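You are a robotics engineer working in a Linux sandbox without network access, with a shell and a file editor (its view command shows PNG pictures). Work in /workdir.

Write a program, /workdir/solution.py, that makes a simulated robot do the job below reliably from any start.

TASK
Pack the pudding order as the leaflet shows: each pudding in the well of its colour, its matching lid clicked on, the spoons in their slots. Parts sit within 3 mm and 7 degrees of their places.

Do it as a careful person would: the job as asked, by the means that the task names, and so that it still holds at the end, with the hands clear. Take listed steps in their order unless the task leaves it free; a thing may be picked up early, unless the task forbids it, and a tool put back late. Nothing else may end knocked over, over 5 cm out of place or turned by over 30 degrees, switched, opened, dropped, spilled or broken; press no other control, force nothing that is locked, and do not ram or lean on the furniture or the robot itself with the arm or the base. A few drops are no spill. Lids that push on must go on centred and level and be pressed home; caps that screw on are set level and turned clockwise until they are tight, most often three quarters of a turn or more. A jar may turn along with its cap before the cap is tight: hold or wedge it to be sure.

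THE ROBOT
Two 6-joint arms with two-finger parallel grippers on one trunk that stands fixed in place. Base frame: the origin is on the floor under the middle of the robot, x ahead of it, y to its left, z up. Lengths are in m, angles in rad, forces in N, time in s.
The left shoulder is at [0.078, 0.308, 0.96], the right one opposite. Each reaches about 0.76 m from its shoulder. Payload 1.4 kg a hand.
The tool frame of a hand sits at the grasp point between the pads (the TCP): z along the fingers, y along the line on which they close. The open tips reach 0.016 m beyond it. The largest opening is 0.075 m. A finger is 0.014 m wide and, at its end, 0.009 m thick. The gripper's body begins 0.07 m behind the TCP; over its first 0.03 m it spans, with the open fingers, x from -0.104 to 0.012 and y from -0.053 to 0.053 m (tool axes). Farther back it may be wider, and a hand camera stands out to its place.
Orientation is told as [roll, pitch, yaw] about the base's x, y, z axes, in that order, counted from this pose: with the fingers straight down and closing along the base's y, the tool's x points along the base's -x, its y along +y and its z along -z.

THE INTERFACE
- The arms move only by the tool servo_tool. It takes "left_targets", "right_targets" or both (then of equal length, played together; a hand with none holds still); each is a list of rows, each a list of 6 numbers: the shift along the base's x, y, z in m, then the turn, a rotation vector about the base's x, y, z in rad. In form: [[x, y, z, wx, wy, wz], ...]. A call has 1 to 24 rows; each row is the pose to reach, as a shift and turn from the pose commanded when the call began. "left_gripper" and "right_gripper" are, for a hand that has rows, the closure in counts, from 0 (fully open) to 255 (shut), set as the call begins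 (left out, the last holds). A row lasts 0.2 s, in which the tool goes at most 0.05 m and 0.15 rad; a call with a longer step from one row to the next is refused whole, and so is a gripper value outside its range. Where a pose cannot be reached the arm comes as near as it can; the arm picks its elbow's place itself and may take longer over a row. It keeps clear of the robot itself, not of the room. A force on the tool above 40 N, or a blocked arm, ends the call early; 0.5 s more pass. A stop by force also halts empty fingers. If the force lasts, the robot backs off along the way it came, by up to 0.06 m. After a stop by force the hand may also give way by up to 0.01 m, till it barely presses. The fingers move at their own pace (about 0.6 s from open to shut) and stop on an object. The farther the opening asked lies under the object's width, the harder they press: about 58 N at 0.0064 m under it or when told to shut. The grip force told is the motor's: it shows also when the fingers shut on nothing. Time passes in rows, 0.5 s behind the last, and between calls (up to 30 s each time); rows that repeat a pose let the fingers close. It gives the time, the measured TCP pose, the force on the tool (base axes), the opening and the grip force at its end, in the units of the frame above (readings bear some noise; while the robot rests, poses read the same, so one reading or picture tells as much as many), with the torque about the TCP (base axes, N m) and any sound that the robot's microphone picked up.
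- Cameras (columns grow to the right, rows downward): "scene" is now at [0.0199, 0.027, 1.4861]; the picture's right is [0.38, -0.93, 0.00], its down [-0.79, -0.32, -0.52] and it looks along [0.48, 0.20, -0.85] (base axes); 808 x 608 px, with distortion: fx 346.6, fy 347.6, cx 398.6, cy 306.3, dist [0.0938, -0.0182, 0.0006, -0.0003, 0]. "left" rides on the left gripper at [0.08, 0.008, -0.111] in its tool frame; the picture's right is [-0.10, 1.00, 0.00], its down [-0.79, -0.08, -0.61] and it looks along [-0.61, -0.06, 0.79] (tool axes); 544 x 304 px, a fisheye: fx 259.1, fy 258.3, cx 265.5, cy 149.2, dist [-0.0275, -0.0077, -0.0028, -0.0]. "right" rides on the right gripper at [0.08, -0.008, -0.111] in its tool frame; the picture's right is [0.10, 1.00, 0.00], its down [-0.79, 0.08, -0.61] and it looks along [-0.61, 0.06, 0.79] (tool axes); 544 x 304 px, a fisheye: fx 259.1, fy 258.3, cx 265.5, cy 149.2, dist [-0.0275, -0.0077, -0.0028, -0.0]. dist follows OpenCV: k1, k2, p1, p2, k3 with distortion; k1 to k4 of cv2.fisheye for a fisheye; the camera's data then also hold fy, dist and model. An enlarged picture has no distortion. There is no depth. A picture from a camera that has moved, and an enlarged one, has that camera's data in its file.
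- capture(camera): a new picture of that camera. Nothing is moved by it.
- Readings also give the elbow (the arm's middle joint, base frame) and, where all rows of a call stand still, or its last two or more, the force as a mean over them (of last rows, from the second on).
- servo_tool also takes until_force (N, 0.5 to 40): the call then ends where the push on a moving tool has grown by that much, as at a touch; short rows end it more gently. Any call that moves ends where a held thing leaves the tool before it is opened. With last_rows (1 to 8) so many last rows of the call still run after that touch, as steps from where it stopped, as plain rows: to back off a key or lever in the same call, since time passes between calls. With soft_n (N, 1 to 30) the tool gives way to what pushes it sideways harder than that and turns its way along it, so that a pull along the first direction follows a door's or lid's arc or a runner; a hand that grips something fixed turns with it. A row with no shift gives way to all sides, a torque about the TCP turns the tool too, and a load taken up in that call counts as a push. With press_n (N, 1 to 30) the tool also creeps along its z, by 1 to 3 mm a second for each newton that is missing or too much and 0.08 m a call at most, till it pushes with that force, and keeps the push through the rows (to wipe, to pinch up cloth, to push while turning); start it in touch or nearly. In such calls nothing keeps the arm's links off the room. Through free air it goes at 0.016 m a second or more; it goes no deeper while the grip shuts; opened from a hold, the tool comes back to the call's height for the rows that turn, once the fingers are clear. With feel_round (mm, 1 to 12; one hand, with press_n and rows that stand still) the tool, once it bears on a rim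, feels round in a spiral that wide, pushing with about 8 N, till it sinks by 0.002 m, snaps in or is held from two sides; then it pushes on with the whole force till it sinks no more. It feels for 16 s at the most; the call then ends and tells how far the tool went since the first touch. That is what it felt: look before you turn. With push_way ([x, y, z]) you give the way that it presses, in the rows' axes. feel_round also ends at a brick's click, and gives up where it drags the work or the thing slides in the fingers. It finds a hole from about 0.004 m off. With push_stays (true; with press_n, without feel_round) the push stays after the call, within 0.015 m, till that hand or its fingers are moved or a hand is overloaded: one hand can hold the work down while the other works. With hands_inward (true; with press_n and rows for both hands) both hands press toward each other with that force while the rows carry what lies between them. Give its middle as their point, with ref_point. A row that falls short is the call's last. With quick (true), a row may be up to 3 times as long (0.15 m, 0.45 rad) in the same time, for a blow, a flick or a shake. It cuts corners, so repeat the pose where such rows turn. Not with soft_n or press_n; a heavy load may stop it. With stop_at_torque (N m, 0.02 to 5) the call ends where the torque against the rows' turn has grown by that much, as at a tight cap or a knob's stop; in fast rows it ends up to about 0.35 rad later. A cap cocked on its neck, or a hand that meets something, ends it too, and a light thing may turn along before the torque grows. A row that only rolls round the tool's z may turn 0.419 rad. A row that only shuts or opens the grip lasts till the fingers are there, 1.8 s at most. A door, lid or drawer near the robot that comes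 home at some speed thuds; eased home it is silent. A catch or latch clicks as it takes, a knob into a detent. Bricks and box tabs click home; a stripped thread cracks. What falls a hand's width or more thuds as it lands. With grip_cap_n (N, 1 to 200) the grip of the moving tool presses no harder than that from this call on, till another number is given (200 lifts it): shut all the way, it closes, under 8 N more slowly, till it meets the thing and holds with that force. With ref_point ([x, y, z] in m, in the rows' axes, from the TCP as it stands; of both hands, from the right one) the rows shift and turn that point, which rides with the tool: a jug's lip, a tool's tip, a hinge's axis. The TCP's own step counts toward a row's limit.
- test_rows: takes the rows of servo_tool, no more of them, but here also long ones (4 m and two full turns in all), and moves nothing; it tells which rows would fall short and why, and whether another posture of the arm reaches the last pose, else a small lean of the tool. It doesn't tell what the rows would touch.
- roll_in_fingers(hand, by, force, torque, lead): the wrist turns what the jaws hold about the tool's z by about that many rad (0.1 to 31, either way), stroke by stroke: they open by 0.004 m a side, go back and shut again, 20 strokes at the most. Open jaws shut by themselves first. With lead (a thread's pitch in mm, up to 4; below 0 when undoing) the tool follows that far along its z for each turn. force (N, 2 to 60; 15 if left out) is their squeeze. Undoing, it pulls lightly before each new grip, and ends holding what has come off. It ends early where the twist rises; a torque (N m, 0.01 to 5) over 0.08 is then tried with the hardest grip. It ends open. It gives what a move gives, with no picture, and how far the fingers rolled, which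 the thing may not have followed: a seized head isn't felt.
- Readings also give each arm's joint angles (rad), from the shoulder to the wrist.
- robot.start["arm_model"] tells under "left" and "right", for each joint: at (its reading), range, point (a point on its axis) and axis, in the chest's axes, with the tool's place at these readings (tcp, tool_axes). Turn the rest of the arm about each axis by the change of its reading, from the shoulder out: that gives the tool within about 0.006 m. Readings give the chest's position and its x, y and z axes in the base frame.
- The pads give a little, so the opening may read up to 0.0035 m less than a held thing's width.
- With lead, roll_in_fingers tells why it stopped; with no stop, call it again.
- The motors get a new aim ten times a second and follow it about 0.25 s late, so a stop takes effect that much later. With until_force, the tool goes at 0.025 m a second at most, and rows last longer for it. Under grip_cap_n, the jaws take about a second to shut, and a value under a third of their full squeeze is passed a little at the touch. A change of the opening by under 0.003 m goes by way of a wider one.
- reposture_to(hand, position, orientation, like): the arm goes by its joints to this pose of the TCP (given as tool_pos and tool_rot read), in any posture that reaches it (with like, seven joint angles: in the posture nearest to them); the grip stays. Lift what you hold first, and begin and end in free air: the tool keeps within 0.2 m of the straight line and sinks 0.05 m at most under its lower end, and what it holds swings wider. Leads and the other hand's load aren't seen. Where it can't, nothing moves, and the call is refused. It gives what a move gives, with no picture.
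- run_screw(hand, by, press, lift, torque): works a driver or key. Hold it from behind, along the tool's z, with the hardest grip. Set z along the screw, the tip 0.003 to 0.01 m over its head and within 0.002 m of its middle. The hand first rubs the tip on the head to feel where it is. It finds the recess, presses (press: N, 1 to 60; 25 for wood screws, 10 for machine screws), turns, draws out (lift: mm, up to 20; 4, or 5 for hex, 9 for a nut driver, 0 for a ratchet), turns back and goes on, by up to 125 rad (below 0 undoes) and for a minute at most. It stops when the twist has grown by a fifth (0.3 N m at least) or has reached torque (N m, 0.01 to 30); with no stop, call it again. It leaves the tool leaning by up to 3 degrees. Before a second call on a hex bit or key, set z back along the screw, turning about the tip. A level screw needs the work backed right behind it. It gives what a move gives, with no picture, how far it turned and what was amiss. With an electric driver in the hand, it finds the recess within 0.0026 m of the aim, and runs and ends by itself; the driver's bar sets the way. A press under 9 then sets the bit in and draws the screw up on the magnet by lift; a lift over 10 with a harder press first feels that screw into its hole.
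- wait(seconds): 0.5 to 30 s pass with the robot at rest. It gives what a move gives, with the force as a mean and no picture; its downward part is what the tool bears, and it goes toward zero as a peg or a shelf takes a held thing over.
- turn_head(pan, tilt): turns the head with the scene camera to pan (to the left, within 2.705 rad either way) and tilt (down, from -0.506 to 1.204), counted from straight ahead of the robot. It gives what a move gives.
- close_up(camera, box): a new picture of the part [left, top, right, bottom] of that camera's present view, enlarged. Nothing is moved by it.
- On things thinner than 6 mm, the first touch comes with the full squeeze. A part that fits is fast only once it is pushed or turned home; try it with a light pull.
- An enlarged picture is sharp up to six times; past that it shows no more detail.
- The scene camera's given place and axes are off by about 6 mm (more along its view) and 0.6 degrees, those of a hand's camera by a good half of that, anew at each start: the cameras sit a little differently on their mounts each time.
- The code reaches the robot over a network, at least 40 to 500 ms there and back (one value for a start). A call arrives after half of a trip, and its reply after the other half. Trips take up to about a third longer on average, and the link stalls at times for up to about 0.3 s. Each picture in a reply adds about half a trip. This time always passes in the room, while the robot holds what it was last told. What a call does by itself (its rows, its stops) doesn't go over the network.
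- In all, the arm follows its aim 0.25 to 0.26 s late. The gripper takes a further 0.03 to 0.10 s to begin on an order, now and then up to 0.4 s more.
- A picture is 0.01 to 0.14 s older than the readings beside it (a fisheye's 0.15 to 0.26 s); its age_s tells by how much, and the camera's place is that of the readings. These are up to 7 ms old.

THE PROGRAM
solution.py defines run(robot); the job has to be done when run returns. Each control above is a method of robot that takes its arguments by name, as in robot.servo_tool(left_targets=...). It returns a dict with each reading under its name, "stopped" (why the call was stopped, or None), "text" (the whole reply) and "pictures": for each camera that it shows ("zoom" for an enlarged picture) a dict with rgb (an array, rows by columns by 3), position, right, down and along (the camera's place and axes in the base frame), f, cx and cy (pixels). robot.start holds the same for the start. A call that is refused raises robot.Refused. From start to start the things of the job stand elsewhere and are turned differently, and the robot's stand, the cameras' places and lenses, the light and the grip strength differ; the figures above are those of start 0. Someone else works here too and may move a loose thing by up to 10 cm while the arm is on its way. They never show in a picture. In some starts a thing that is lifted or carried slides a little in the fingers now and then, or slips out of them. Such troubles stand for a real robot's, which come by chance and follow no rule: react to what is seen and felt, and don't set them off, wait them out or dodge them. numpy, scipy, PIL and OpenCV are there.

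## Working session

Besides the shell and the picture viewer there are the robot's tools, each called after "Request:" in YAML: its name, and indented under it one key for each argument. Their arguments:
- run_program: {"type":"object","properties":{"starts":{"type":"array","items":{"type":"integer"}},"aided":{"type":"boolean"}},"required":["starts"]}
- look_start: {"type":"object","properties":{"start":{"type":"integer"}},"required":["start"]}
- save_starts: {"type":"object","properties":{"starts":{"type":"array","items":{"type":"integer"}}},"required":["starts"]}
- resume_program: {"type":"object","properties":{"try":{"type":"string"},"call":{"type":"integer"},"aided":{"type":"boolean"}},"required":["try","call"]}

Start 0 reads:
time: 0.0
left_tool_pos: [0.3155, 0.4392, 0.9666]
left_tool_rot: [-0.007, 0.0, 0.002]
left_wrist_force: [-0.7, -0.8, 0.4]
left_wrist_torque: [0.02, 0.03, 0.0]
left_gripper_width: 0.0754
left_finger_force: 0.1
left_joint angles: [-0.44, 0.227, 0.0, 1.625, 1.293, 1.564, -0.438]
left_elbow: [0.1305, 0.3354, 1.2159]
right_tool_pos: [0.315, -0.3501, 0.9602]
right_tool_rot: [-0.012, 0.003, -0.002]
right_wrist_force: [0.1, -0.1, 0.5]
right_wrist_torque: [-0.02, 0.0, 0.0]
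right_gripper_width: 0.0748
right_finger_force: 0.0
right_joint angles: [-0.159, 0.122, 0.0, 1.775, 1.246, 1.583, -0.157]
right_elbow: [0.1107, -0.3093, 1.2205]
chest position: [-0.0001, 0.0001, 0.9602]
chest axes: [[1.0, 0.0, 0.0], [0.0, 1.0, 0.0], [0.0, 0.0, 1.0]]
head pan, tilt: [0.389, 1.023]
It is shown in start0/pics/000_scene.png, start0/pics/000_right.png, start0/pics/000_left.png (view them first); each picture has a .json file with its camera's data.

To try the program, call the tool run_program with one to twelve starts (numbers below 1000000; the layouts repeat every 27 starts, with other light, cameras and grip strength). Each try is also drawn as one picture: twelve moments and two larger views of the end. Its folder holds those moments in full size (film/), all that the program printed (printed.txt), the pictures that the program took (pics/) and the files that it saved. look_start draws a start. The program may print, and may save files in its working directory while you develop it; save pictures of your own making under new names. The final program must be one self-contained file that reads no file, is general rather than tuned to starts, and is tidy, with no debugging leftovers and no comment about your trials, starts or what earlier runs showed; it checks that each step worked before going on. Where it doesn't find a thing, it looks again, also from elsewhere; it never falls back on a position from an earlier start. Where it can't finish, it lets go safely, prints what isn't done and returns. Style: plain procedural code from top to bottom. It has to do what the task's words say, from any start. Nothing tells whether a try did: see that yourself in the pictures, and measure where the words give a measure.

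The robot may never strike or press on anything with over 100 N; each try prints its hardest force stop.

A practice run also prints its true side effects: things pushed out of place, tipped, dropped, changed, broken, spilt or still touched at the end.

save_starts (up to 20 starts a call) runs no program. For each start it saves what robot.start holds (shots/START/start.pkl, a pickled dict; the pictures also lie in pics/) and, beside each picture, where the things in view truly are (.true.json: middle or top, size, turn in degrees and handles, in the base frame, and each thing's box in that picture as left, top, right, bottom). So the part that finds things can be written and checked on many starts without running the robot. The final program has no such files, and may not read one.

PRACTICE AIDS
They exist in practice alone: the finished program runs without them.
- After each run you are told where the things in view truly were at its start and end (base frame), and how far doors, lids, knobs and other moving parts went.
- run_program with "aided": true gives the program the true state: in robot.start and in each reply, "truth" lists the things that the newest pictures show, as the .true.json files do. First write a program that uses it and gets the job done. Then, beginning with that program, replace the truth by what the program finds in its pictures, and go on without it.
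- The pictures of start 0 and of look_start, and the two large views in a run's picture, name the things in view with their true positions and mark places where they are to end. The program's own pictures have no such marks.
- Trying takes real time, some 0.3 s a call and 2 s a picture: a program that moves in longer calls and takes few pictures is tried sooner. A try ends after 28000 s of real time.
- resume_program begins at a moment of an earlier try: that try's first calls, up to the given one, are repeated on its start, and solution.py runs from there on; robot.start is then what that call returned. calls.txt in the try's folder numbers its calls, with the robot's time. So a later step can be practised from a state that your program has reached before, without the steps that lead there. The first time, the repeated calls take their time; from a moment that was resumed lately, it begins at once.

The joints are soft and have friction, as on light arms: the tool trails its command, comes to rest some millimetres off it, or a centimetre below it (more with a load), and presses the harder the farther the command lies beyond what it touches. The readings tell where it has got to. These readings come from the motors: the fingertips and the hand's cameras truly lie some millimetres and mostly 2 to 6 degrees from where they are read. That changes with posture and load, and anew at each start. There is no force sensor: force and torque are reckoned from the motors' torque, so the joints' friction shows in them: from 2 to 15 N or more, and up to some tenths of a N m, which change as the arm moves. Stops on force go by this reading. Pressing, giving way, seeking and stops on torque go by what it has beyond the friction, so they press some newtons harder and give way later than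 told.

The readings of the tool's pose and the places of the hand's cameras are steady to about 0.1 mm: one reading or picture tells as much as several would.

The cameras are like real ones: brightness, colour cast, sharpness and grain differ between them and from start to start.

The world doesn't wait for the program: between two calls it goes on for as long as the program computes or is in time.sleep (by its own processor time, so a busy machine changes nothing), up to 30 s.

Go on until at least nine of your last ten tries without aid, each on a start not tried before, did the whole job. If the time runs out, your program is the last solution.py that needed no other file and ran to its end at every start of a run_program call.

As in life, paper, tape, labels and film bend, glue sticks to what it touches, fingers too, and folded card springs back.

```bash
cd /workdir; ls -laR . | head -50; cat start0/pics/*.json; nproc; free -g; python3 -c "import cv2, scipy, numpy; print(cv2.__version__, scipy.__version__, numpy.__version__)"; python3 --version
```

```text
.:
total 16
drwxr-xr-x  4 agent agent 4096 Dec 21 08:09 .
drwxr-xr-x 22 root  root  4096 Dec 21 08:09 ..
drwxr-xr-x  2 agent agent 4096 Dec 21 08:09 pics
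drwxr-xr-x  3 agent agent 4096 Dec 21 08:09 start0

./pics:
total 8
drwxr-xr-x 2 agent agent 4096 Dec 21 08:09 .
drwxr-xr-x 4 agent agent 4096 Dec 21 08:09 ..

./start0:
total 12
drwxr-xr-x 3 agent agent 4096 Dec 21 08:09 .
drwxr-xr-x 4 agent agent 4096 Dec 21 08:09 ..
drwxr-xr-x 2 agent agent 4096 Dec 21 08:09 pics

./start0/pics:
total 1052
drwxr-xr-x 2 agent agent   4096 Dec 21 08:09 .
drwxr-xr-x 3 agent agent   4096 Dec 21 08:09 ..
-rw-r--r-- 1 agent agent    275 Jan  1  1970 000_left.json
-rw-r--r-- 1 agent agent 234242 Jan  1  1970 000_left.png
-rw-r--r-- 1 agent agent    275 Jan  1  1970 000_right.json
-rw-r--r-- 1 agent agent 209335 Jan  1  1970 000_right.png
-rw-r--r-- 1 agent agent    276 Jan  1  1970 000_scene.json
-rw-r--r-- 1 agent agent 605139 Jan  1  1970 000_scene.png
{"position": [0.2356, 0.4482, 1.0775], "right": [0.0968, 0.9953, -0.007], "down": [0.7869, -0.0722, 0.6129], "along": [0.6095, -0.0649, -0.7902], "f": 259.1, "cx": 265.5, "cy": 149.2, "fy": 258.3, "dist": [-0.0275, -0.0077, -0.0028, -0.0], "model": "fisheye", "age_s": 0.252}{"position": [0.2342, -0.3563, 1.0719], "right": [-0.0945, 0.9955, -0.011], "down": [0.7886, 0.0817, 0.6095], "along": [0.6076, 0.0489, -0.7927], "f": 259.1, "cx": 265.5, "cy": 149.2, "fy": 258.3, "dist": [-0.0275, -0.0077, -0.0028, -0.0], "model": "fisheye", "age_s": 0.199}{"position": [0.0199, 0.027, 1.4861], "right": [0.3791, -0.9253, 0.0], "down": [-0.7902, -0.3237, -0.5204], "along": [0.4816, 0.1973, -0.8539], "f": 346.6, "cx": 398.6, "cy": 306.3, "fy": 347.6, "dist": [0.0938, -0.0182, 0.0006, -0.0003, 0], "model": "radial", "age_s": 0.123}2
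               total        used        free      shared  buff/cache   available
Mem:               3           0           3           0           0           3
Swap:              0           0           0
4.12.0 1.16.1 2.3.5
Python 3.13.15
```

View /workdir/start0/pics/000_scene.png

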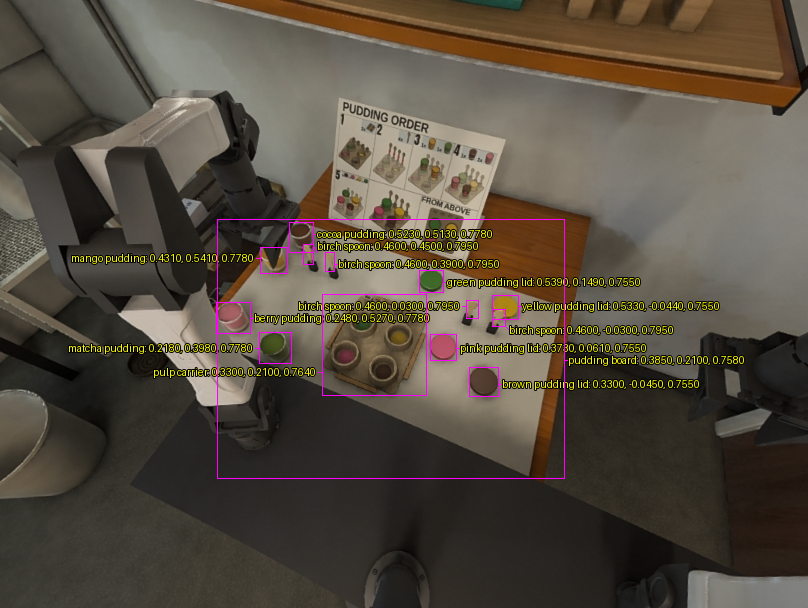

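View /workdir/start0/pics/000_right.png

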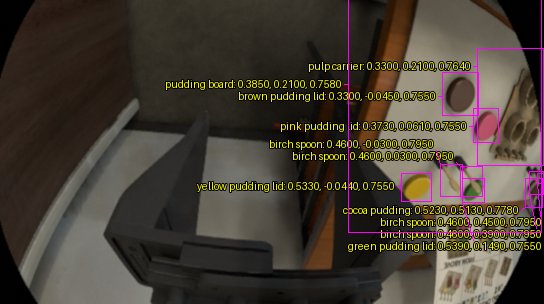

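View /workdir/start0/pics/000_left.png

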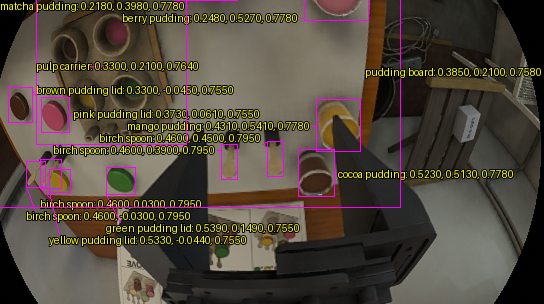

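Request:
save_starts:
  starts: [0,1,2,3,4,5,6,7,8,9,10,11,12,13,14,15,16,17,18,19]

```text
shots/0: start.pkl, pics/000_scene.true.json, pics/000_right.true.json, pics/000_left.true.json
shots/1: start.pkl, pics/000_scene.true.json, pics/000_right.true.json, pics/000_left.true.json
shots/2: start.pkl, pics/000_scene.true.json, pics/000_right.true.json, pics/000_left.true.json
shots/3: start.pkl, pics/000_scene.true.json, pics/000_right.true.json, pics/000_left.true.json
shots/4: start.pkl, pics/000_scene.true.json, pics/000_right.true.json, pics/000_left.true.json
shots/5: start.pkl, pics/000_scene.true.json, pics/000_right.true.json, pics/000_left.true.json
shots/6: start.pkl, pics/000_scene.true.json, pics/000_right.true.json, pics/000_left.true.json
shots/7: start.pkl, pics/000_scene.true.json, pics/000_right.true.json, pics/000_left.true.json
shots/8: start.pkl, pics/000_scene.true.json, pics/000_right.true.json, pics/000_left.true.json
shots/9: start.pkl, pics/000_scene.true.json, pics/000_right.true.json, pics/000_left.true.json
shots/10: start.pkl, pics/000_scene.true.json, pics/000_right.true.json, pics/000_left.true.json
shots/11: start.pkl, pics/000_scene.true.json, pics/000_right.true.json, pics/000_left.true.json
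shots/12: start.pkl, pics/000_scene.true.json, pics/000_right.true.json, pics/000_left.true.json
shots/13: start.pkl, pics/000_scene.true.json, pics/000_right.true.json, pics/000_left.true.json
shots/14: start.pkl, pics/000_scene.true.json, pics/000_right.true.json, pics/000_left.true.json
shots/15: start.pkl, pics/000_scene.true.json, pics/000_right.true.json, pics/000_left.true.json
shots/16: start.pkl, pics/000_scene.true.json, pics/000_right.true.json, pics/000_left.true.json
shots/17: start.pkl, pics/000_scene.true.json, pics/000_right.true.json, pics/000_left.true.json
shots/18: start.pkl, pics/000_scene.true.json, pics/000_right.true.json, pics/000_left.true.json
shots/19: start.pkl, pics/000_scene.true.json, pics/000_right.true.json, pics/000_left.true.json
```

```bash
cd /workdir; ls -R shots | head -40; cat shots/0/pics/*scene.true.json; python3 -c "
import pickle
d=pickle.load(open('shots/0/start.pkl','rb'))
for k,v in d.items():
    if k!='pictures': print(k,':',v)
for k,v in d['pictures'].items(): print(k,{a:(b if a!='rgb' else b.shape) for a,b in v.items()})
"
```

```text
shots:
0
1
10
11
12
13
14
15
16
17
18
19
2
3
4
5
6
7
8
9

shots/0:
pics
start.pkl

shots/0/pics:
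000_left.json
000_left.png
000_left.true.json
000_right.json
000_right.png
000_right.true.json
000_scene.json
000_scene.png
000_scene.true.json

shots/1:
pics
start.pkl
{"time_s": 0.0, "things": [{"name": "matcha pudding", "centre": [0.218, 0.398, 0.778], "size": [0.054, 0.054, 0.06], "yaw": -42.0, "tilt": 0, "foot_top_z": [0.748, 0.808], "box": [259, 332, 291, 363]}, {"name": "mango pudding", "centre": [0.431, 0.541, 0.778], "size": [0.054, 0.054, 0.06], "yaw": 179.0, "tilt": 0, "foot_top_z": [0.748, 0.808], "box": [260, 247, 287, 273]}, {"name": "berry pudding", "centre": [0.248, 0.527, 0.778], "size": [0.054, 0.054, 0.06], "yaw": -15.0, "tilt": 0, "foot_top_z": [0.748, 0.808], "box": [216, 302, 250, 333]}, {"name": "cocoa pudding", "centre": [0.523, 0.513, 0.778], "size": [0.054, 0.054, 0.06], "yaw": -4.0, "tilt": 0, "foot_top_z": [0.748, 0.808], "box": [289, 222, 313, 252]}, {"name": "birch spoon", "centre": [0.46, 0.45, 0.795], "size": [0.022, 0.003, 0.095], "yaw": -90.0, "tilt": 0, "foot_top_z": [0.748, 0.843], "box": [303, 244, 313, 264]}, {"name": "birch spoon", "centre": [0.46, 0.39, 0.795], "size": [0.022, 0.003, 0.095], "yaw": -90.0, "tilt": 0, "foot_top_z": [0.748, 0.843], "box": [325, 252, 334, 271]}, {"name": "birch spoon", "centre": [0.46, 0.03, 0.795], "size": [0.022, 0.003, 0.095], "yaw": -90.0, "tilt": 0, "foot_top_z": [0.748, 0.843], "box": [466, 300, 478, 318]}, {"name": "birch spoon", "centre": [0.46, -0.03, 0.795], "size": [0.022, 0.003, 0.095], "yaw": -90.0, "tilt": 0, "foot_top_z": [0.748, 0.843], "box": [492, 309, 505, 326]}, {"name": "green pudding lid", "centre": [0.539, 0.149, 0.755], "size": [0.06, 0.06, 0.014], "yaw": -115.0, "tilt": 0, "foot_top_z": [0.748, 0.762], "box": [419, 270, 443, 292]}, {"name": "yellow pudding lid", "centre": [0.533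, -0.044, 0.755], "size": [0.06, 0.06, 0.014], "yaw": -77.0, "tilt": 0, "foot_top_z": [0.748, 0.762], "box": [492, 295, 518, 319]}, {"name": "pink pudding lid", "centre": [0.373, 0.061, 0.755], "size": [0.06, 0.06, 0.014], "yaw": -130.0, "tilt": 0, "foot_top_z": [0.748, 0.762], "box": [430, 334, 456, 360]}, {"name": "brown pudding lid", "centre": [0.33, -0.045, 0.755], "size": [0.06, 0.06, 0.014], "yaw": -92.0, "tilt": 0, "foot_top_z": [0.748, 0.762], "box": [469, 367, 498, 396]}, {"name": "pulp carrier", "centre": [0.33, 0.21, 0.764], "size": [0.18, 0.205, 0.032], "yaw": -90.0, "tilt": 0, "foot_top_z": [0.748, 0.78], "box": [322, 294, 426, 395]}, {"name": "pudding board", "centre": [0.385, 0.21, 0.758], "size": [0.76, 0.42, 0.036], "yaw": -90.0, "tilt": 0, "foot_top_z": [0.74, 0.776], "box": [217, 219, 564, 478]}]}stopped : None
text : time: 0.0
left_tool_pos: [0.3155, 0.4392, 0.9666]
left_tool_rot: [-0.007, 0.0, 0.002]
left_wrist_force: [-0.7, -0.8, 0.4]
left_wrist_torque: [0.02, 0.03, 0.0]
left_gripper_width: 0.0754
left_finger_force: 0.1
left_joint angles: [-0.44, 0.227, 0.0, 1.625, 1.293, 1.564, -0.438]
left_elbow: [0.1305, 0.3354, 1.2159]
right_tool_pos: [0.315, -0.3501, 0.9602]
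right_tool_rot: [-0.012, 0.003, -0.002]
right_wrist_force: [0.1, -0.1, 0.5]
right_wrist_torque: [-0.02, 0.0, 0.0]
right_gripper_width: 0.0748
right_finger_force: 0.0
right_joint angles: [-0.159, 0.122, 0.0, 1.775, 1.246, 1.583, -0.157]
right_elbow: [0.1107, -0.3093, 1.2205]
chest position: [-0.0001, 0.0001, 0.9602]
chest axes: [[1.0, 0.0, 0.0], [0.0, 1.0, 0.0], [0.0, 0.0, 1.0]]
head pan, tilt: [0.389, 1.023]
time : 0.0
left_tool_pos : [0.3155, 0.4392, 0.9666]
left_tool_rot : [-0.007, 0.0, 0.002]
left_wrist_force : [-0.7, -0.8, 0.4]
left_wrist_torque : [0.02, 0.03, 0.0]
left_gripper_width : 0.0754
left_finger_force : 0.1
left_joint angles : [-0.44, 0.227, 0.0, 1.625, 1.293, 1.564, -0.438]
left_elbow : [0.1305, 0.3354, 1.2159]
right_tool_pos : [0.315, -0.3501, 0.9602]
right_tool_rot : [-0.012, 0.003, -0.002]
right_wrist_force : [0.1, -0.1, 0.5]
right_wrist_torque : [-0.02, 0.0, 0.0]
right_gripper_width : 0.0748
right_finger_force : 0.0
right_joint angles : [-0.159, 0.122, 0.0, 1.775, 1.246, 1.583, -0.157]
right_elbow : [0.1107, -0.3093, 1.2205]
chest position : [-0.0001, 0.0001, 0.9602]
chest axes : [[1.0, 0.0, 0.0], [0.0, 1.0, 0.0], [0.0, 0.0, 1.0]]
head pan, tilt : [0.389, 1.023]
arm_model : {'left': {'at': [-0.4393, 0.22654, 0.0, 1.62525, 1.29364, 1.56416, -0.43773], 'range': [[-2.58309, 3.01942], [-1.53589, 2.05949], [0.0, 0.0], [0.03491, 3.05433], [-1.53589, 1.53589], [0.03491, 3.10669], [-2.05949, 2.05949]], 'point': [[0.06, 0.3, -0.0409], [0.0781, 0.3085, 0.0], [0.0781, 0.3085, 0.0], [0.1318, 0.3337, 0.2573], [0.3599, 0.4409, 0.2469], [0.3954, 0.4576, 0.1728], [0.3596, 0.4405, 0.1376]], 'axis': [[0.0, 0.0, -1.0], [-0.4253, 0.9051, 0.0], [0.0, 0.0, 0.0], [-0.4253, 0.9051, 0.0], [-0.4253, 0.9051, 0.0], [0.9051, 0.4253, -0.0039], [0.0007, 0.0076, 1.0]], 'slides': [False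, False, False, False, False, False, False], 'tcp': [0.3155, 0.4394, 0.0067], 'tool_axes': [[-1.0, -0.0016, 0.0007], [-0.0016, 1.0, -0.0076], [-0.0007, -0.0076, -1.0]]}, 'right': {'at': [-0.15935, 0.12217, 0.0, 1.77535, 1.24547, 1.58284, -0.15691], 'range': [[-2.58309, 3.01942], [-1.53589, 2.05949], [0.0, 0.0], [0.03491, 3.05433], [-1.53589, 1.53589], [0.03491, 3.10669], [-2.05949, 2.05949]], 'point': [[0.06, -0.3, -0.0409], [0.0798, -0.3031, 0.0], [0.0798, -0.3031, 0.0], [0.1115, -0.3083, 0.262], [0.3596, -0.3481, 0.2402], [0.3985, -0.3544, 0.1662], [0.3594, -0.3485, 0.1309]], 'axis': [[0.0, 0.0, 1.0], [0.1587, 0.9873, 0.0], [0.0, 0.0, 0.0], [0.1587, 0.9873, 0.0], [0.1587, 0.9873, 0.0], [-0.9873, 0.1587, 0.0014], [-0.0033, -0.0117, -0.9999]], 'slides': [False, False, False, False, False, False, False], 'tcp': [0.315, -0.35, 0.0001], 'tool_axes': [[-1.0, 0.0025, 0.0032], [0.0025, 0.9999, -0.0117], [-0.0033, -0.0117, -0.9999]]}}
scene {'position': array([0.0199, 0.027 , 1.4861]), 'right': array([ 0.3791, -0.9253,  0.    ]), 'down': array([-0.7902, -0.3237, -0.5204]), 'along': array([ 0.4816,  0.1973, -0.8539]), 'f': 346.6, 'cx': 398.6, 'cy': 306.3, 'fy': 347.6, 'dist': array([ 0.0938, -0.0182,  0.0006, -0.0003,  0.    ]), 'model': 'radial', 'age_s': 0.123, 'rgb': (608, 808, 3)}
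right {'position': array([ 0.2342, -0.3563,  1.0719]), 'right': array([-0.0945,  0.9955, -0.011 ]), 'down': array([0.7886, 0.0817, 0.6095]), 'along': array([ 0.6076,  0.0489, -0.7927]), 'f': 259.1, 'cx': 265.5, 'cy': 149.2, 'fy': 258.3, 'dist': array([-0.0275, -0.0077, -0.0028, -0.    ]), 'model': 'fisheye', 'age_s': 0.199, 'rgb': (304, 544, 3)}
left {'position': array([0.2356, 0.4482, 1.0775]), 'right': array([ 0.0968,  0.9953, -0.007 ]), 'down': array([ 0.7869, -0.0722,  0.6129]), 'along': array([ 0.6095, -0.0649, -0.7902]), 'f': 259.1, 'cx': 265.5, 'cy': 149.2, 'fy': 258.3, 'dist': array([-0.0275, -0.0077, -0.0028, -0.    ]), 'model': 'fisheye', 'age_s': 0.252, 'rgb': (304, 544, 3)}
```

Request:
save_starts:
  starts: [20,21,22,23,24,25,26,27,28,29,30,31,32,33,34,35,36,37,38,39]

```text
shots/20: start.pkl, pics/000_scene.true.json, pics/000_right.true.json, pics/000_left.true.json
shots/21: start.pkl, pics/000_scene.true.json, pics/000_right.true.json, pics/000_left.true.json
shots/22: start.pkl, pics/000_scene.true.json, pics/000_right.true.json, pics/000_left.true.json
shots/23: start.pkl, pics/000_scene.true.json, pics/000_right.true.json, pics/000_left.true.json
shots/24: start.pkl, pics/000_scene.true.json, pics/000_right.true.json, pics/000_left.true.json
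shots/25: start.pkl, pics/000_scene.true.json, pics/000_right.true.json, pics/000_left.true.json
shots/26: start.pkl, pics/000_scene.true.json, pics/000_right.true.json, pics/000_left.true.json
shots/27: start.pkl, pics/000_scene.true.json, pics/000_right.true.json, pics/000_left.true.json
shots/28: start.pkl, pics/000_scene.true.json, pics/000_right.true.json, pics/000_left.true.json
shots/29: start.pkl, pics/000_scene.true.json, pics/000_right.true.json, pics/000_left.true.json
shots/30: start.pkl, pics/000_scene.true.json, pics/000_right.true.json, pics/000_left.true.json
shots/31: start.pkl, pics/000_scene.true.json, pics/000_right.true.json, pics/000_left.true.json
shots/32: start.pkl, pics/000_scene.true.json, pics/000_right.true.json, pics/000_left.true.json
shots/33: start.pkl, pics/000_scene.true.json, pics/000_right.true.json, pics/000_left.true.json
shots/34: start.pkl, pics/000_scene.true.json, pics/000_right.true.json, pics/000_left.true.json
shots/35: start.pkl, pics/000_scene.true.json, pics/000_right.true.json, pics/000_left.true.json
shots/36: start.pkl, pics/000_scene.true.json, pics/000_right.true.json, pics/000_left.true.json
shots/37: start.pkl, pics/000_scene.true.json, pics/000_right.true.json, pics/000_left.true.json
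shots/38: start.pkl, pics/000_scene.true.json, pics/000_right.true.json, pics/000_left.true.json
shots/39: start.pkl, pics/000_scene.true.json, pics/000_right.true.json, pics/000_left.true.json
```

```bash
cd /workdir; python3 -c "
import json,pickle
for s in range(0,40):
    try: t=json.load(open(f'shots/{s}/pics/000_scene.true.json'))['things']
    except Exception as e: continue
    d=pickle.load(open(f'shots/{s}/start.pkl','rb'))
    print(s, d['left_tool_pos'], d['right_tool_pos'], d['head pan, tilt'], d['chest position'])
    print('   ', '; '.join(f\"{x['name'].replace('pudding','p').replace('birch ','')} {x['centre'][0]:.3f},{x['centre'][1]:.3f},{x['centre'][2]:.3f}\"+(f\" y{x['yaw']}\" if 'carrier' in x['name'] or 'spoon' in x['name'] or 'board' in x['name'] else '') for x in t))
"
mkdir -p tmp; python3 -c "
from PIL import Image
ims=[Image.open(f'shots/{s}/pics/000_scene.png') for s in range(0,6)]
W=Image.new('RGB',(808*3,608*2))
for i,im in enumerate(ims): W.paste(im,((i%3)*808,(i//3)*608))
W.save('tmp/a.png')
"
```

```text
0 [0.3155, 0.4392, 0.9666] [0.315, -0.3501, 0.9602] [0.389, 1.023] [-0.0001, 0.0001, 0.9602]
    matcha p 0.218,0.398,0.778; mango p 0.431,0.541,0.778; berry p 0.248,0.527,0.778; cocoa p 0.523,0.513,0.778; spoon 0.460,0.450,0.795 y-90.0; spoon 0.460,0.390,0.795 y-90.0; spoon 0.460,0.030,0.795 y-90.0; spoon 0.460,-0.030,0.795 y-90.0; green p lid 0.539,0.149,0.755; yellow p lid 0.533,-0.044,0.755; pink p lid 0.373,0.061,0.755; brown p lid 0.330,-0.045,0.755; pulp carrier 0.330,0.210,0.764 y-90.0; p board 0.385,0.210,0.758 y-90.0
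1 [0.2869, 0.4231, 0.966] [0.3373, -0.2049, 0.9667] [-0.218, 1.018] [0.0001, 0.0001, 0.9601]
    matcha p 0.522,0.150,0.778; mango p 0.645,0.146,0.778; berry p 0.564,0.287,0.778; cocoa p 0.675,-0.103,0.778; spoon 0.679,0.028,0.795 y-135.0; spoon 0.636,-0.014,0.795 y-135.0; spoon 0.382,-0.269,0.795 y-135.0; spoon 0.339,-0.311,0.795 y-135.0; green p lid 0.251,-0.319,0.755; yellow p lid 0.281,-0.156,0.755; pink p lid 0.485,-0.279,0.755; brown p lid 0.342,-0.235,0.755; pulp carrier 0.417,-0.049,0.764 y-135.0; p board 0.456,-0.088,0.758 y-135.0; p order leaflet 0.684,-0.379,0.873; slim battery pack 0.488,-0.375,1.353
2 [0.2644, 0.4618, 1.0081] [0.2611, -0.4666, 0.9962] [0.021, 0.956] [0.0001, 0.0, 0.9603]
    matcha p 0.639,0.281,0.778; mango p 0.332,0.265,0.778; berry p 0.403,0.379,0.778; cocoa p 0.472,0.177,0.778; spoon 0.560,0.250,0.795 y-90.0; spoon 0.560,0.190,0.795 y-90.0; spoon 0.560,-0.170,0.795 y-90.0; spoon 0.560,-0.230,0.795 y-90.0; green p lid 0.490,-0.181,0.755; yellow p lid 0.563,-0.329,0.755; pink p lid 0.612,0.044,0.755; brown p lid 0.355,-0.270,0.755
3 [0.2689, 0.4506, 1.018] [0.2953, -0.1544, 0.9669] [0.035, 0.901] [0.0, -0.0002, 0.96]
    matcha p 0.534,0.173,0.778; mango p 0.776,0.122,0.778; berry p 0.587,0.287,0.778; cocoa p 0.639,0.147,0.778; spoon 0.714,0.064,0.795 y-135.0; spoon 0.672,0.021,0.795 y-135.0; spoon 0.417,-0.233,0.795 y-135.0; spoon 0.375,-0.276,0.795 y-135.0; green p lid 0.332,-0.172,0.755; yellow p lid 0.533,-0.210,0.755; pink p lid 0.371,-0.365,0.755; brown p lid 0.297,-0.318,0.755; pulp carrier 0.453,-0.014,0.764 y-135.0; p board 0.491,-0.053,0.758 y-135.0
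4 [0.2769, 0.1874, 1.0218] [0.3135, -0.1169, 0.9668] [0.199, 1.025] [-0.0001, 0.0001, 0.9599]
    matcha p 0.360,0.215,0.778; mango p 0.457,0.362,0.778; berry p 0.269,0.404,0.778; cocoa p 0.605,0.206,0.778; spoon 0.510,0.300,0.795 y-90.0; spoon 0.510,0.240,0.795 y-90.0; spoon 0.510,-0.120,0.795 y-90.0; spoon 0.510,-0.180,0.795 y-90.0; green p lid 0.340,-0.119,0.755; yellow p lid 0.556,-0.120,0.755; pink p lid 0.557,-0.040,0.755; brown p lid 0.438,-0.139,0.755; pulp carrier 0.380,0.060,0.764 y-90.0; p board 0.435,0.060,0.758 y-90.0
5 [0.3363, 0.2065, 0.9675] [0.2761, -0.4453, 0.9655] [0.045, 1.052] [0.0, 0.0, 0.9601]
    matcha p 0.493,0.269,0.778; mango p 0.609,0.104,0.778; berry p 0.355,0.290,0.778; cocoa p 0.355,0.387,0.778; spoon 0.560,0.250,0.795 y-90.0; spoon 0.560,0.190,0.795 y-90.0; spoon 0.560,-0.170,0.795 y-90.0; spoon 0.560,-0.230,0.795 y-90.0; green p lid 0.523,-0.353,0.755; yellow p lid 0.639,-0.280,0.755; pink p lid 0.429,-0.176,0.755; brown p lid 0.355,-0.270,0.755; pulp carrier 0.430,0.010,0.764 y-90.0; p board 0.485,0.010,0.758 y-90.0
6 [0.2858, 0.4268, 0.966] [0.3262, -0.2225, 0.9672] [-0.237, 1.054] [-0.0, 0.0001, 0.96]
    matcha p 0.534,0.073,0.778; mango p 0.643,0.255,0.778; berry p 0.692,0.071,0.778; cocoa p 0.522,0.174,0.778; spoon 0.714,-0.007,0.795 y-135.0; spoon 0.672,-0.049,0.795 y-135.0; spoon 0.417,-0.304,0.795 y-135.0; spoon 0.375,-0.346,0.795 y-135.0; green p lid 0.426,-0.419,0.755; yellow p lid 0.523,-0.281,0.755; pink p lid 0.366,-0.269,0.755; brown p lid 0.202,-0.230,0.755; pulp carrier 0.453,-0.085,0.764 y-135.0; p board 0.491,-0.124,0.758 y-135.0; p order leaflet 0.740,-0.343,0.873
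7 [0.2965, 0.4025, 0.9652] [0.3288, -0.2178, 0.9668] [-0.23, 1.103] [0.0001, -0.0001, 0.96]
    matcha p 0.730,-0.075,0.778; mango p 0.681,0.112,0.778; berry p 0.581,0.144,0.778; cocoa p 0.424,0.072,0.778; spoon 0.679,-0.042,0.795 y-135.0; spoon 0.636,-0.085,0.795 y-135.0; spoon 0.382,-0.339,0.795 y-135.0; spoon 0.339,-0.382,0.795 y-135.0; green p lid 0.394,-0.446,0.755; yellow p lid 0.519,-0.232,0.755; pink p lid 0.631,-0.186,0.755; brown p lid 0.260,-0.408,0.755; pulp carrier 0.417,-0.120,0.764 y-135.0; p board 0.456,-0.159,0.758 y-135.0; p order leaflet 0.726,-0.357,0.873
8 [0.3035, 0.3162, 0.9672] [0.2714, 0.0083, 0.967] [0.466, 1.054] [0.0001, 0.0, 0.96]
    matcha p 0.537,0.325,0.778; mango p 0.436,0.630,0.778; berry p 0.239,0.488,0.778; cocoa p 0.546,0.566,0.778; spoon 0.460,0.550,0.795 y-90.0; spoon 0.460,0.490,0.795 y-90.0; spoon 0.460,0.130,0.795 y-90.0; spoon 0.460,0.070,0.795 y-90.0; green p lid 0.345,0.080,0.755; yellow p lid 0.255,0.120,0.755; pink p lid 0.469,-0.016,0.755; brown p lid 0.255,0.030,0.755; pulp carrier 0.330,0.310,0.764 y-90.0; p board 0.385,0.310,0.758 y-90.0
9 [0.2895, 0.4206, 0.965] [0.3367, -0.2597, 0.9673] [-0.239, 1.138] [0.0001, 0.0001, 0.9599]
    matcha p 0.599,0.218,0.778; mango p 0.605,0.062,0.778; berry p 0.442,0.122,0.778; cocoa p 0.670,-0.086,0.778; spoon 0.643,-0.007,0.795 y-135.0; spoon 0.601,-0.049,0.795 y-135.0; spoon 0.346,-0.304,0.795 y-135.0; spoon 0.304,-0.346,0.795 y-135.0; green p lid 0.246,-0.277,0.755; yellow p lid 0.481,-0.238,0.755; pink p lid 0.245,-0.403,0.755; brown p lid 0.360,-0.424,0.755; p board 0.421,-0.124,0.758 y-135.0; pulp carrier 0.382,-0.085,0.764 y-135.0; p order leaflet 0.669,-0.349,0.873
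10 [0.1578, 0.5405, 1.0262] [0.2712, 0.0232, 0.966] [0.614, 0.988] [-0.0, -0.0, 0.96]
    matcha p 0.254,0.523,0.778; mango p 0.245,0.610,0.778; berry p 0.390,0.530,0.778; cocoa p 0.525,0.514,0.778; spoon 0.460,0.600,0.795 y-90.0; spoon 0.460,0.540,0.795 y-90.0; spoon 0.460,0.180,0.795 y-90.0; spoon 0.460,0.120,0.795 y-90.0; green p lid 0.485,0.342,0.755; yellow p lid 0.261,0.216,0.755; pink p lid 0.379,0.191,0.755; brown p lid 0.501,0.034,0.755; pulp carrier 0.330,0.360,0.764 y-90.0; p board 0.385,0.360,0.758 y-90.0
11 [0.2526, 0.4721, 0.9655] [0.2701, -0.4532, 1.018] [0.356, 1.044] [-0.0001, 0.0001, 0.96]
    matcha p 0.362,0.219,0.778; mango p 0.473,0.394,0.778; berry p 0.246,0.399,0.778; cocoa p 0.588,0.052,0.778; spoon 0.510,0.300,0.795 y-90.0; spoon 0.510,0.240,0.795 y-90.0; spoon 0.510,-0.120,0.795 y-90.0; spoon 0.510,-0.180,0.795 y-90.0; green p lid 0.515,-0.256,0.755; yellow p lid 0.573,-0.090,0.755; pink p lid 0.605,-0.198,0.755; brown p lid 0.392,-0.096,0.755
12 [0.3063, 0.1303, 0.9673] [0.3438, -0.1934, 0.9668] [0.026, 1.059] [-0.0001, -0.0001, 0.96]
    matcha p 0.553,0.280,0.778; mango p 0.658,-0.041,0.778; berry p 0.764,0.290,0.778; cocoa p 0.581,-0.107,0.778; spoon 0.785,0.134,0.795 y-135.0; spoon 0.742,0.092,0.795 y-135.0; spoon 0.488,-0.163,0.795 y-135.0; spoon 0.445,-0.205,0.795 y-135.0; green p lid 0.504,-0.216,0.755; yellow p lid 0.357,-0.163,0.755; pink p lid 0.424,-0.050,0.755; brown p lid 0.272,-0.088,0.755; pulp carrier 0.523,0.057,0.764 y-135.0; p board 0.562,0.018,0.758 y-135.0
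13 [0.3, 0.1443, 0.9669] [0.2792, -0.4334, 0.9602] [0.347, 0.953] [0.0001, 0.0001, 0.9597]
    matcha p 0.299,0.212,0.778; mango p 0.608,0.268,0.778; berry p 0.243,0.402,0.778; cocoa p 0.435,0.346,0.778; spoon 0.510,0.300,0.795 y-90.0; spoon 0.510,0.240,0.795 y-90.0; spoon 0.510,-0.120,0.795 y-90.0; spoon 0.510,-0.180,0.795 y-90.0; green p lid 0.400,-0.193,0.755; yellow p lid 0.578,-0.201,0.755; pink p lid 0.570,-0.089,0.755; brown p lid 0.297,-0.117,0.755; pulp carrier 0.380,0.060,0.764 y-90.0; p board 0.435,0.060,0.758 y-90.0
14 [0.3166, 0.1013, 0.9677] [0.3117, -0.121, 1.0011] [-0.332, 0.937] [-0.0001, -0.0001, 0.9601]
    matcha p 0.478,0.123,0.778; mango p 0.710,-0.103,0.778; berry p 0.783,0.062,0.778; cocoa p 0.617,0.205,0.778; spoon 0.714,-0.007,0.795 y-135.0; spoon 0.672,-0.049,0.795 y-135.0; spoon 0.417,-0.304,0.795 y-135.0; spoon 0.375,-0.346,0.795 y-135.0; green p lid 0.286,-0.355,0.755; yellow p lid 0.530,0.031,0.755; pink p lid 0.543,-0.278,0.755; brown p lid 0.202,-0.230,0.755; pulp carrier 0.453,-0.085,0.764 y-135.0; p board 0.491,-0.124,0.758 y-135.0
15 [0.29, 0.4267, 0.9671] [0.3149, -0.3475, 0.9602] [0.326, 1.07] [0.0001, -0.0001, 0.9599]
    matcha p 0.467,0.607,0.778; mango p 0.513,0.404,0.778; berry p 0.262,0.477,0.778; cocoa p 0.383,0.417,0.778; spoon 0.460,0.500,0.795 y-90.0; spoon 0.460,0.440,0.795 y-90.0; spoon 0.460,0.080,0.795 y-90.0; spoon 0.460,0.020,0.795 y-90.0; green p lid 0.553,0.032,0.755; yellow p lid 0.523,0.166,0.755; pink p lid 0.360,0.096,0.755; brown p lid 0.415,-0.069,0.755; pulp carrier 0.330,0.260,0.764 y-90.0; p board 0.385,0.260,0.758 y-90.0
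16 [0.3115, 0.119, 0.9677] [0.2584, -0.4727, 0.9658] [0.023, 1.115] [-0.0001, -0.0001, 0.9598]
    matcha p 0.495,0.038,0.778; mango p 0.338,0.215,0.778; berry p 0.214,0.298,0.778; cocoa p 0.515,0.236,0.778; spoon 0.460,0.250,0.795 y-90.0; spoon 0.460,0.190,0.795 y-90.0; spoon 0.460,-0.170,0.795 y-90.0; spoon 0.460,-0.230,0.795 y-90.0; green p lid 0.505,-0.303,0.755; yellow p lid 0.527,-0.182,0.755; pink p lid 0.399,-0.203,0.755; brown p lid 0.255,-0.270,0.755; pulp carrier 0.330,0.010,0.764 y-90.0; p board 0.385,0.010,0.758 y-90.0; p order leaflet 0.739,0.104,0.873
17 [0.2988, 0.4314, 0.967] [0.3152, -0.3483, 0.9612] [0.595, 1.045] [-0.0002, 0.0, 0.9601]
    matcha p 0.546,0.518,0.778; mango p 0.296,0.427,0.778; berry p 0.236,0.625,0.778; cocoa p 0.529,0.344,0.778; spoon 0.460,0.500,0.795 y-90.0; spoon 0.460,0.440,0.795 y-90.0; spoon 0.460,0.080,0.795 y-90.0; spoon 0.460,0.020,0.795 y-90.0; green p lid 0.397,-0.026,0.755; yellow p lid 0.255,0.070,0.755; pink p lid 0.529,0.111,0.755; brown p lid 0.255,-0.020,0.755; pulp carrier 0.330,0.260,0.764 y-90.0; p board 0.385,0.260,0.758 y-90.0
18 [0.3127, 0.1181, 0.9662] [0.2595, -0.0829, 0.9945] [-0.127, 1.033] [0.0001, -0.0001, 0.9601]
    matcha p 0.498,0.161,0.778; mango p 0.653,-0.078,0.778; berry p 0.755,0.191,0.778; spoon 0.714,0.064,0.795 y-135.0; spoon 0.672,0.021,0.795 y-135.0; spoon 0.417,-0.233,0.795 y-135.0; spoon 0.375,-0.276,0.795 y-135.0; green p lid 0.358,-0.129,0.755; yellow p lid 0.265,-0.095,0.755; pink p lid 0.548,-0.179,0.755; brown p lid 0.294,-0.351,0.755; pulp carrier 0.453,-0.014,0.764 y-135.0; p board 0.491,-0.053,0.758 y-135.0
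19 [0.2664, 0.062, 0.9676] [0.3148, -0.2375, 1.0154] [-0.037, 1.035] [-0.0002, 0.0001, 0.9603]
    matcha p 0.613,0.073,0.778; mango p 0.701,-0.073,0.778; berry p 0.574,0.206,0.778; cocoa p 0.538,-0.210,0.778; spoon 0.714,0.064,0.795 y-135.0; spoon 0.672,0.021,0.795 y-135.0; spoon 0.417,-0.233,0.795 y-135.0; spoon 0.375,-0.276,0.795 y-135.0; green p lid 0.301,-0.071,0.755; yellow p lid 0.353,-0.163,0.755; pink p lid 0.466,-0.260,0.755; brown p lid 0.328,-0.339,0.755; pulp carrier 0.453,-0.014,0.764 y-135.0; p board 0.491,-0.053,0.758 y-135.0; slim battery pack 0.484,-0.378,1.353; slim battery pack 0.445,-0.417,1.353
20 [0.2766, 0.4396, 0.9643] [0.2778, -0.1856, 1.0266] [-0.072, 1.03] [-0.0, 0.0, 0.96]
    matcha p 0.494,0.120,0.778; mango p 0.759,0.021,0.778; berry p 0.666,-0.085,0.778; cocoa p 0.557,0.202,0.778; spoon 0.679,0.028,0.795 y-135.0; spoon 0.636,-0.014,0.795 y-135.0; spoon 0.382,-0.269,0.795 y-135.0; spoon 0.339,-0.311,0.795 y-135.0; green p lid 0.281,-0.263,0.755; yellow p lid 0.454,-0.249,0.755; pink p lid 0.559,-0.147,0.755; brown p lid 0.368,-0.206,0.755; pulp carrier 0.417,-0.049,0.764 y-135.0; p board 0.456,-0.088,0.758 y-135.0; slim battery pack 0.488,-0.375,1.353; slim battery pack 0.449,-0.414,1.353
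21 [0.3113, 0.3299, 1.0042] [0.3158, -0.3478, 0.9602] [0.873, 1.201] [0.0, 0.0001, 0.9601]
    matcha p 0.282,0.459,0.778; mango p 0.510,0.323,0.778; berry p 0.205,0.582,0.778; cocoa p 0.327,0.571,0.778; spoon 0.460,0.500,0.795 y-90.0; spoon 0.460,0.440,0.795 y-90.0; spoon 0.460,0.080,0.795 y-90.0; spoon 0.460,0.020,0.795 y-90.0; green p lid 0.391,0.051,0.755; yellow p lid 0.247,0.089,0.755; pink p lid 0.534,0.026,0.755; brown p lid 0.255,-0.020,0.755; pulp carrier 0.330,0.260,0.764 y-90.0; p board 0.385,0.260,0.758 y-90.0
22 [0.1574, 0.5423, 1.0275] [0.2713, 0.032, 0.9654] [0.559, 1.025] [0.0001, 0.0001, 0.96]
    matcha p 0.222,0.557,0.778; mango p 0.520,0.481,0.778; berry p 0.213,0.671,0.778; cocoa p 0.541,0.594,0.778; spoon 0.460,0.550,0.795 y-90.0; spoon 0.460,0.490,0.795 y-90.0; spoon 0.460,0.130,0.795 y-90.0; spoon 0.460,0.070,0.795 y-90.0; green p lid 0.460,-0.004,0.755; yellow p lid 0.255,0.120,0.755; pink p lid 0.398,0.157,0.755; brown p lid 0.361,0.043,0.755; pulp carrier 0.330,0.310,0.764 y-90.0; p board 0.385,0.310,0.758 y-90.0
23 [0.3181, 0.099, 0.9675] [0.2595, -0.4629, 1.0027] [0.213, 1.169] [0.0, 0.0001, 0.9599]
    matcha p 0.270,0.205,0.778; mango p 0.568,0.015,0.778; berry p 0.306,0.325,0.778; cocoa p 0.501,0.271,0.778; spoon 0.510,0.200,0.795 y-90.0; spoon 0.510,0.140,0.795 y-90.0; spoon 0.510,-0.220,0.795 y-90.0; spoon 0.510,-0.280,0.795 y-90.0; green p lid 0.601,-0.250,0.755; yellow p lid 0.433,-0.227,0.755; pink p lid 0.555,-0.093,0.755; brown p lid 0.300,-0.218,0.755; pulp carrier 0.380,-0.040,0.764 y-90.0; p board 0.435,-0.040,0.758 y-90.0
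24 [0.3084, 0.1244, 0.9671] [0.3153, -0.1076, 0.9665] [-0.016, 1.08] [-0.0001, -0.0, 0.96]
    matcha p 0.573,0.197,0.778; mango p 0.592,0.116,0.778; berry p 0.257,0.270,0.778; cocoa p 0.360,0.334,0.778; spoon 0.510,0.200,0.795 y-90.0; spoon 0.510,0.140,0.795 y-90.0; spoon 0.510,-0.220,0.795 y-90.0; spoon 0.510,-0.280,0.795 y-90.0; green p lid 0.552,-0.344,0.755; yellow p lid 0.603,-0.176,0.755; pink p lid 0.334,-0.184,0.755; brown p lid 0.305,-0.320,0.755; pulp carrier 0.380,-0.040,0.764 y-90.0; p board 0.435,-0.040,0.758 y-90.0
25 [0.3163, 0.1032, 0.9675] [0.2622, -0.462, 0.9643] [0.007, 0.925] [-0.0001, -0.0, 0.9601]
    matcha p 0.307,0.250,0.778; mango p 0.485,0.341,0.778; berry p 0.397,0.310,0.778; cocoa p 0.657,0.055,0.778; spoon 0.560,0.250,0.795 y-90.0; spoon 0.560,0.190,0.795 y-90.0; spoon 0.560,-0.170,0.795 y-90.0; spoon 0.560,-0.230,0.795 y-90.0; green p lid 0.524,-0.317,0.755; yellow p lid 0.356,-0.132,0.755; pink p lid 0.640,-0.223,0.755; brown p lid 0.471,-0.185,0.755; pulp carrier 0.430,0.010,0.764 y-90.0; p board 0.485,0.010,0.758 y-90.0
26 [0.3225, 0.0893, 0.9668] [0.2567, -0.4715, 0.9677] [0.178, 0.876] [0.0002, 0.0002, 0.96]
    matcha p 0.390,0.207,0.778; mango p 0.287,0.324,0.778; berry p 0.436,0.311,0.778; cocoa p 0.610,0.204,0.778; spoon 0.510,0.200,0.795 y-90.0; spoon 0.510,0.140,0.795 y-90.0; spoon 0.510,-0.220,0.795 y-90.0; spoon 0.510,-0.280,0.795 y-90.0; green p lid 0.596,-0.136,0.755; yellow p lid 0.419,-0.232,0.755; pink p lid 0.600,-0.231,0.755; brown p lid 0.563,-0.352,0.755; pulp carrier 0.380,-0.040,0.764 y-90.0; p board 0.435,-0.040,0.758 y-90.0
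27 [0.2744, 0.4107, 0.967] [0.3145, -0.3498, 0.9597] [0.461, 1.103] [-0.0001, 0.0001, 0.9601]
    matcha p 0.218,0.398,0.778; mango p 0.431,0.541,0.778; berry p 0.248,0.527,0.778; cocoa p 0.523,0.513,0.778; spoon 0.460,0.450,0.795 y-90.0; spoon 0.460,0.390,0.795 y-90.0; spoon 0.460,0.030,0.795 y-90.0; spoon 0.460,-0.030,0.795 y-90.0; green p lid 0.539,0.149,0.755; yellow p lid 0.533,-0.044,0.755; pink p lid 0.373,0.061,0.755; brown p lid 0.330,-0.045,0.755; pulp carrier 0.330,0.210,0.764 y-90.0; p board 0.385,0.210,0.758 y-90.0
28 [0.2871, 0.4228, 0.9657] [0.3207, -0.2297, 1.0139] [-0.014, 1.054] [-0.0, 0.0001, 0.9599]
    matcha p 0.522,0.150,0.778; mango p 0.645,0.146,0.778; berry p 0.564,0.287,0.778; cocoa p 0.675,-0.103,0.778; spoon 0.679,0.028,0.795 y-135.0; spoon 0.636,-0.014,0.795 y-135.0; spoon 0.382,-0.269,0.795 y-135.0; spoon 0.339,-0.311,0.795 y-135.0; green p lid 0.251,-0.319,0.755; yellow p lid 0.281,-0.156,0.755; pink p lid 0.485,-0.279,0.755; brown p lid 0.342,-0.235,0.755; pulp carrier 0.417,-0.049,0.764 y-135.0; p board 0.456,-0.088,0.758 y-135.0; slim battery pack 0.449,-0.414,1.353; rental dock case 0.633,-0.265,1.328
29 [0.2627, 0.4601, 0.9655] [0.2615, -0.4671, 0.9648] [0.099, 0.866] [0.0002, -0.0, 0.9601]
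    matcha p 0.639,0.281,0.778; mango p 0.332,0.265,0.778; berry p 0.403,0.379,0.778; cocoa p 0.472,0.177,0.778; spoon 0.560,0.250,0.795 y-90.0; spoon 0.560,0.190,0.795 y-90.0; spoon 0.560,-0.170,0.795 y-90.0; spoon 0.560,-0.230,0.795 y-90.0; green p lid 0.490,-0.181,0.755; yellow p lid 0.563,-0.329,0.755; pink p lid 0.612,0.044,0.755; brown p lid 0.355,-0.270,0.755
30 [0.2679, 0.4513, 0.9649] [0.3009, -0.1381, 0.9669] [-0.225, 0.852] [-0.0002, -0.0, 0.9601]
    matcha p 0.534,0.173,0.778; mango p 0.776,0.122,0.778; berry p 0.587,0.287,0.778; cocoa p 0.639,0.147,0.778; spoon 0.714,0.064,0.795 y-135.0; spoon 0.672,0.021,0.795 y-135.0; spoon 0.417,-0.233,0.795 y-135.0; spoon 0.375,-0.276,0.795 y-135.0; green p lid 0.332,-0.172,0.755; yellow p lid 0.533,-0.210,0.755; pink p lid 0.371,-0.365,0.755; brown p lid 0.297,-0.318,0.755; pulp carrier 0.453,-0.014,0.764 y-135.0; p board 0.491,-0.053,0.758 y-135.0
31 [0.3666, 0.2241, 0.9666] [0.3083, -0.1264, 0.9669] [0.244, 1.019] [0.0002, 0.0001, 0.9602]
    matcha p 0.360,0.215,0.778; mango p 0.457,0.362,0.778; berry p 0.269,0.404,0.778; cocoa p 0.605,0.206,0.778; spoon 0.510,0.300,0.795 y-90.0; spoon 0.510,0.240,0.795 y-90.0; spoon 0.510,-0.120,0.795 y-90.0; spoon 0.510,-0.180,0.795 y-90.0; green p lid 0.340,-0.119,0.755; yellow p lid 0.556,-0.120,0.755; pink p lid 0.557,-0.040,0.755; brown p lid 0.438,-0.139,0.755; pulp carrier 0.380,0.060,0.764 y-90.0; p board 0.435,0.060,0.758 y-90.0
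32 [0.3038, 0.1394, 0.9673] [0.276, -0.4464, 0.9659] [0.222, 0.934] [0.0002, -0.0, 0.96]
    matcha p 0.493,0.269,0.778; mango p 0.609,0.104,0.778; berry p 0.355,0.290,0.778; cocoa p 0.355,0.387,0.778; spoon 0.560,0.250,0.795 y-90.0; spoon 0.560,0.190,0.795 y-90.0; spoon 0.560,-0.170,0.795 y-90.0; spoon 0.560,-0.230,0.795 y-90.0; green p lid 0.523,-0.353,0.755; yellow p lid 0.639,-0.280,0.755; pink p lid 0.429,-0.176,0.755; brown p lid 0.355,-0.270,0.755; pulp carrier 0.430,0.010,0.764 y-90.0; p board 0.485,0.010,0.758 y-90.0
33 [0.2864, 0.4259, 0.9659] [0.2827, -0.1786, 1.0038] [-0.129, 0.981] [-0.0, 0.0, 0.9601]
    matcha p 0.534,0.073,0.778; mango p 0.643,0.255,0.778; berry p 0.692,0.071,0.778; cocoa p 0.522,0.174,0.778; spoon 0.714,-0.007,0.795 y-135.0; spoon 0.672,-0.049,0.795 y-135.0; spoon 0.417,-0.304,0.795 y-135.0; spoon 0.375,-0.346,0.795 y-135.0; green p lid 0.426,-0.419,0.755; yellow p lid 0.523,-0.281,0.755; pink p lid 0.366,-0.269,0.755; brown p lid 0.202,-0.230,0.755; pulp carrier 0.453,-0.085,0.764 y-135.0; p board 0.491,-0.124,0.758 y-135.0
34 [0.2974, 0.4027, 0.9653] [0.3426, -0.3053, 0.9668] [-0.206, 0.925] [-0.0002, 0.0002, 0.9599]
    matcha p 0.730,-0.075,0.778; mango p 0.681,0.112,0.778; berry p 0.581,0.144,0.778; cocoa p 0.424,0.072,0.778; spoon 0.679,-0.042,0.795 y-135.0; spoon 0.636,-0.085,0.795 y-135.0; spoon 0.382,-0.339,0.795 y-135.0; spoon 0.339,-0.382,0.795 y-135.0; green p lid 0.394,-0.446,0.755; yellow p lid 0.519,-0.232,0.755; pink p lid 0.631,-0.186,0.755; brown p lid 0.260,-0.408,0.755; pulp carrier 0.417,-0.120,0.764 y-135.0; p board 0.456,-0.159,0.758 y-135.0; p order leaflet 0.726,-0.357,0.873; slim battery pack 0.488,-0.445,1.353
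35 [0.2874, 0.3289, 0.9665] [0.2696, 0.0399, 0.9653] [0.471, 1.054] [0.0, 0.0, 0.96]
    matcha p 0.537,0.325,0.778; mango p 0.436,0.630,0.778; berry p 0.239,0.488,0.778; cocoa p 0.546,0.566,0.778; spoon 0.460,0.550,0.795 y-90.0; spoon 0.460,0.490,0.795 y-90.0; spoon 0.460,0.130,0.795 y-90.0; spoon 0.460,0.070,0.795 y-90.0; green p lid 0.345,0.080,0.755; yellow p lid 0.255,0.120,0.755; pink p lid 0.469,-0.016,0.755; brown p lid 0.255,0.030,0.755; pulp carrier 0.330,0.310,0.764 y-90.0; p board 0.385,0.310,0.758 y-90.0
36 [0.2894, 0.4206, 1.0048] [0.3237, -0.2252, 1.0132] [-0.131, 0.948] [-0.0002, 0.0001, 0.96]
    matcha p 0.599,0.218,0.778; mango p 0.605,0.062,0.778; berry p 0.442,0.122,0.778; cocoa p 0.670,-0.086,0.778; spoon 0.643,-0.007,0.795 y-135.0; spoon 0.601,-0.049,0.795 y-135.0; spoon 0.346,-0.304,0.795 y-135.0; spoon 0.304,-0.346,0.795 y-135.0; green p lid 0.246,-0.277,0.755; yellow p lid 0.481,-0.238,0.755; pink p lid 0.245,-0.403,0.755; brown p lid 0.360,-0.424,0.755; pulp carrier 0.382,-0.085,0.764 y-135.0; p board 0.421,-0.124,0.758 y-135.0; rental dock case 0.598,-0.301,1.328; slim battery pack 0.453,-0.410,1.353
37 [0.1585, 0.5388, 1.0019] [0.267, 0.0545, 0.9654] [0.709, 1.012] [0.0, -0.0001, 0.9601]
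    matcha p 0.254,0.523,0.778; mango p 0.245,0.610,0.778; berry p 0.390,0.530,0.778; cocoa p 0.525,0.514,0.778; spoon 0.460,0.600,0.795 y-90.0; spoon 0.460,0.540,0.795 y-90.0; spoon 0.460,0.180,0.795 y-90.0; spoon 0.460,0.120,0.795 y-90.0; green p lid 0.485,0.342,0.755; yellow p lid 0.261,0.216,0.755; pink p lid 0.379,0.191,0.755; brown p lid 0.501,0.034,0.755; pulp carrier 0.330,0.360,0.764 y-90.0; p board 0.385,0.360,0.758 y-90.0
38 [0.3027, 0.1396, 1.0076] [0.2693, -0.4524, 1.0164] [0.274, 0.991] [0.0001, -0.0001, 0.9601]
    matcha p 0.362,0.219,0.778; mango p 0.473,0.394,0.778; berry p 0.246,0.399,0.778; cocoa p 0.588,0.052,0.778; spoon 0.510,0.300,0.795 y-90.0; spoon 0.510,0.240,0.795 y-90.0; spoon 0.510,-0.120,0.795 y-90.0; spoon 0.510,-0.180,0.795 y-90.0; green p lid 0.515,-0.256,0.755; yellow p lid 0.573,-0.090,0.755; pink p lid 0.605,-0.198,0.755; brown p lid 0.392,-0.096,0.755; pulp carrier 0.380,0.060,0.764 y-90.0; p board 0.435,0.060,0.758 y-90.0
39 [0.2983, 0.1487, 0.9669] [0.2556, -0.4669, 1.0187] [0.061, 1.052] [0.0001, 0.0, 0.9601]
    matcha p 0.553,0.280,0.778; mango p 0.658,-0.041,0.778; berry p 0.764,0.290,0.778; cocoa p 0.581,-0.107,0.778; spoon 0.785,0.135,0.795 y-135.0; spoon 0.742,0.092,0.795 y-135.0; spoon 0.488,-0.162,0.795 y-135.0; spoon 0.446,-0.205,0.795 y-135.0; green p lid 0.504,-0.215,0.755; yellow p lid 0.357,-0.163,0.755; pink p lid 0.424,-0.050,0.755; brown p lid 0.272,-0.088,0.755; pulp carrier 0.523,0.057,0.764 y-135.0; p board 0.562,0.018,0.758 y-135.0
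```

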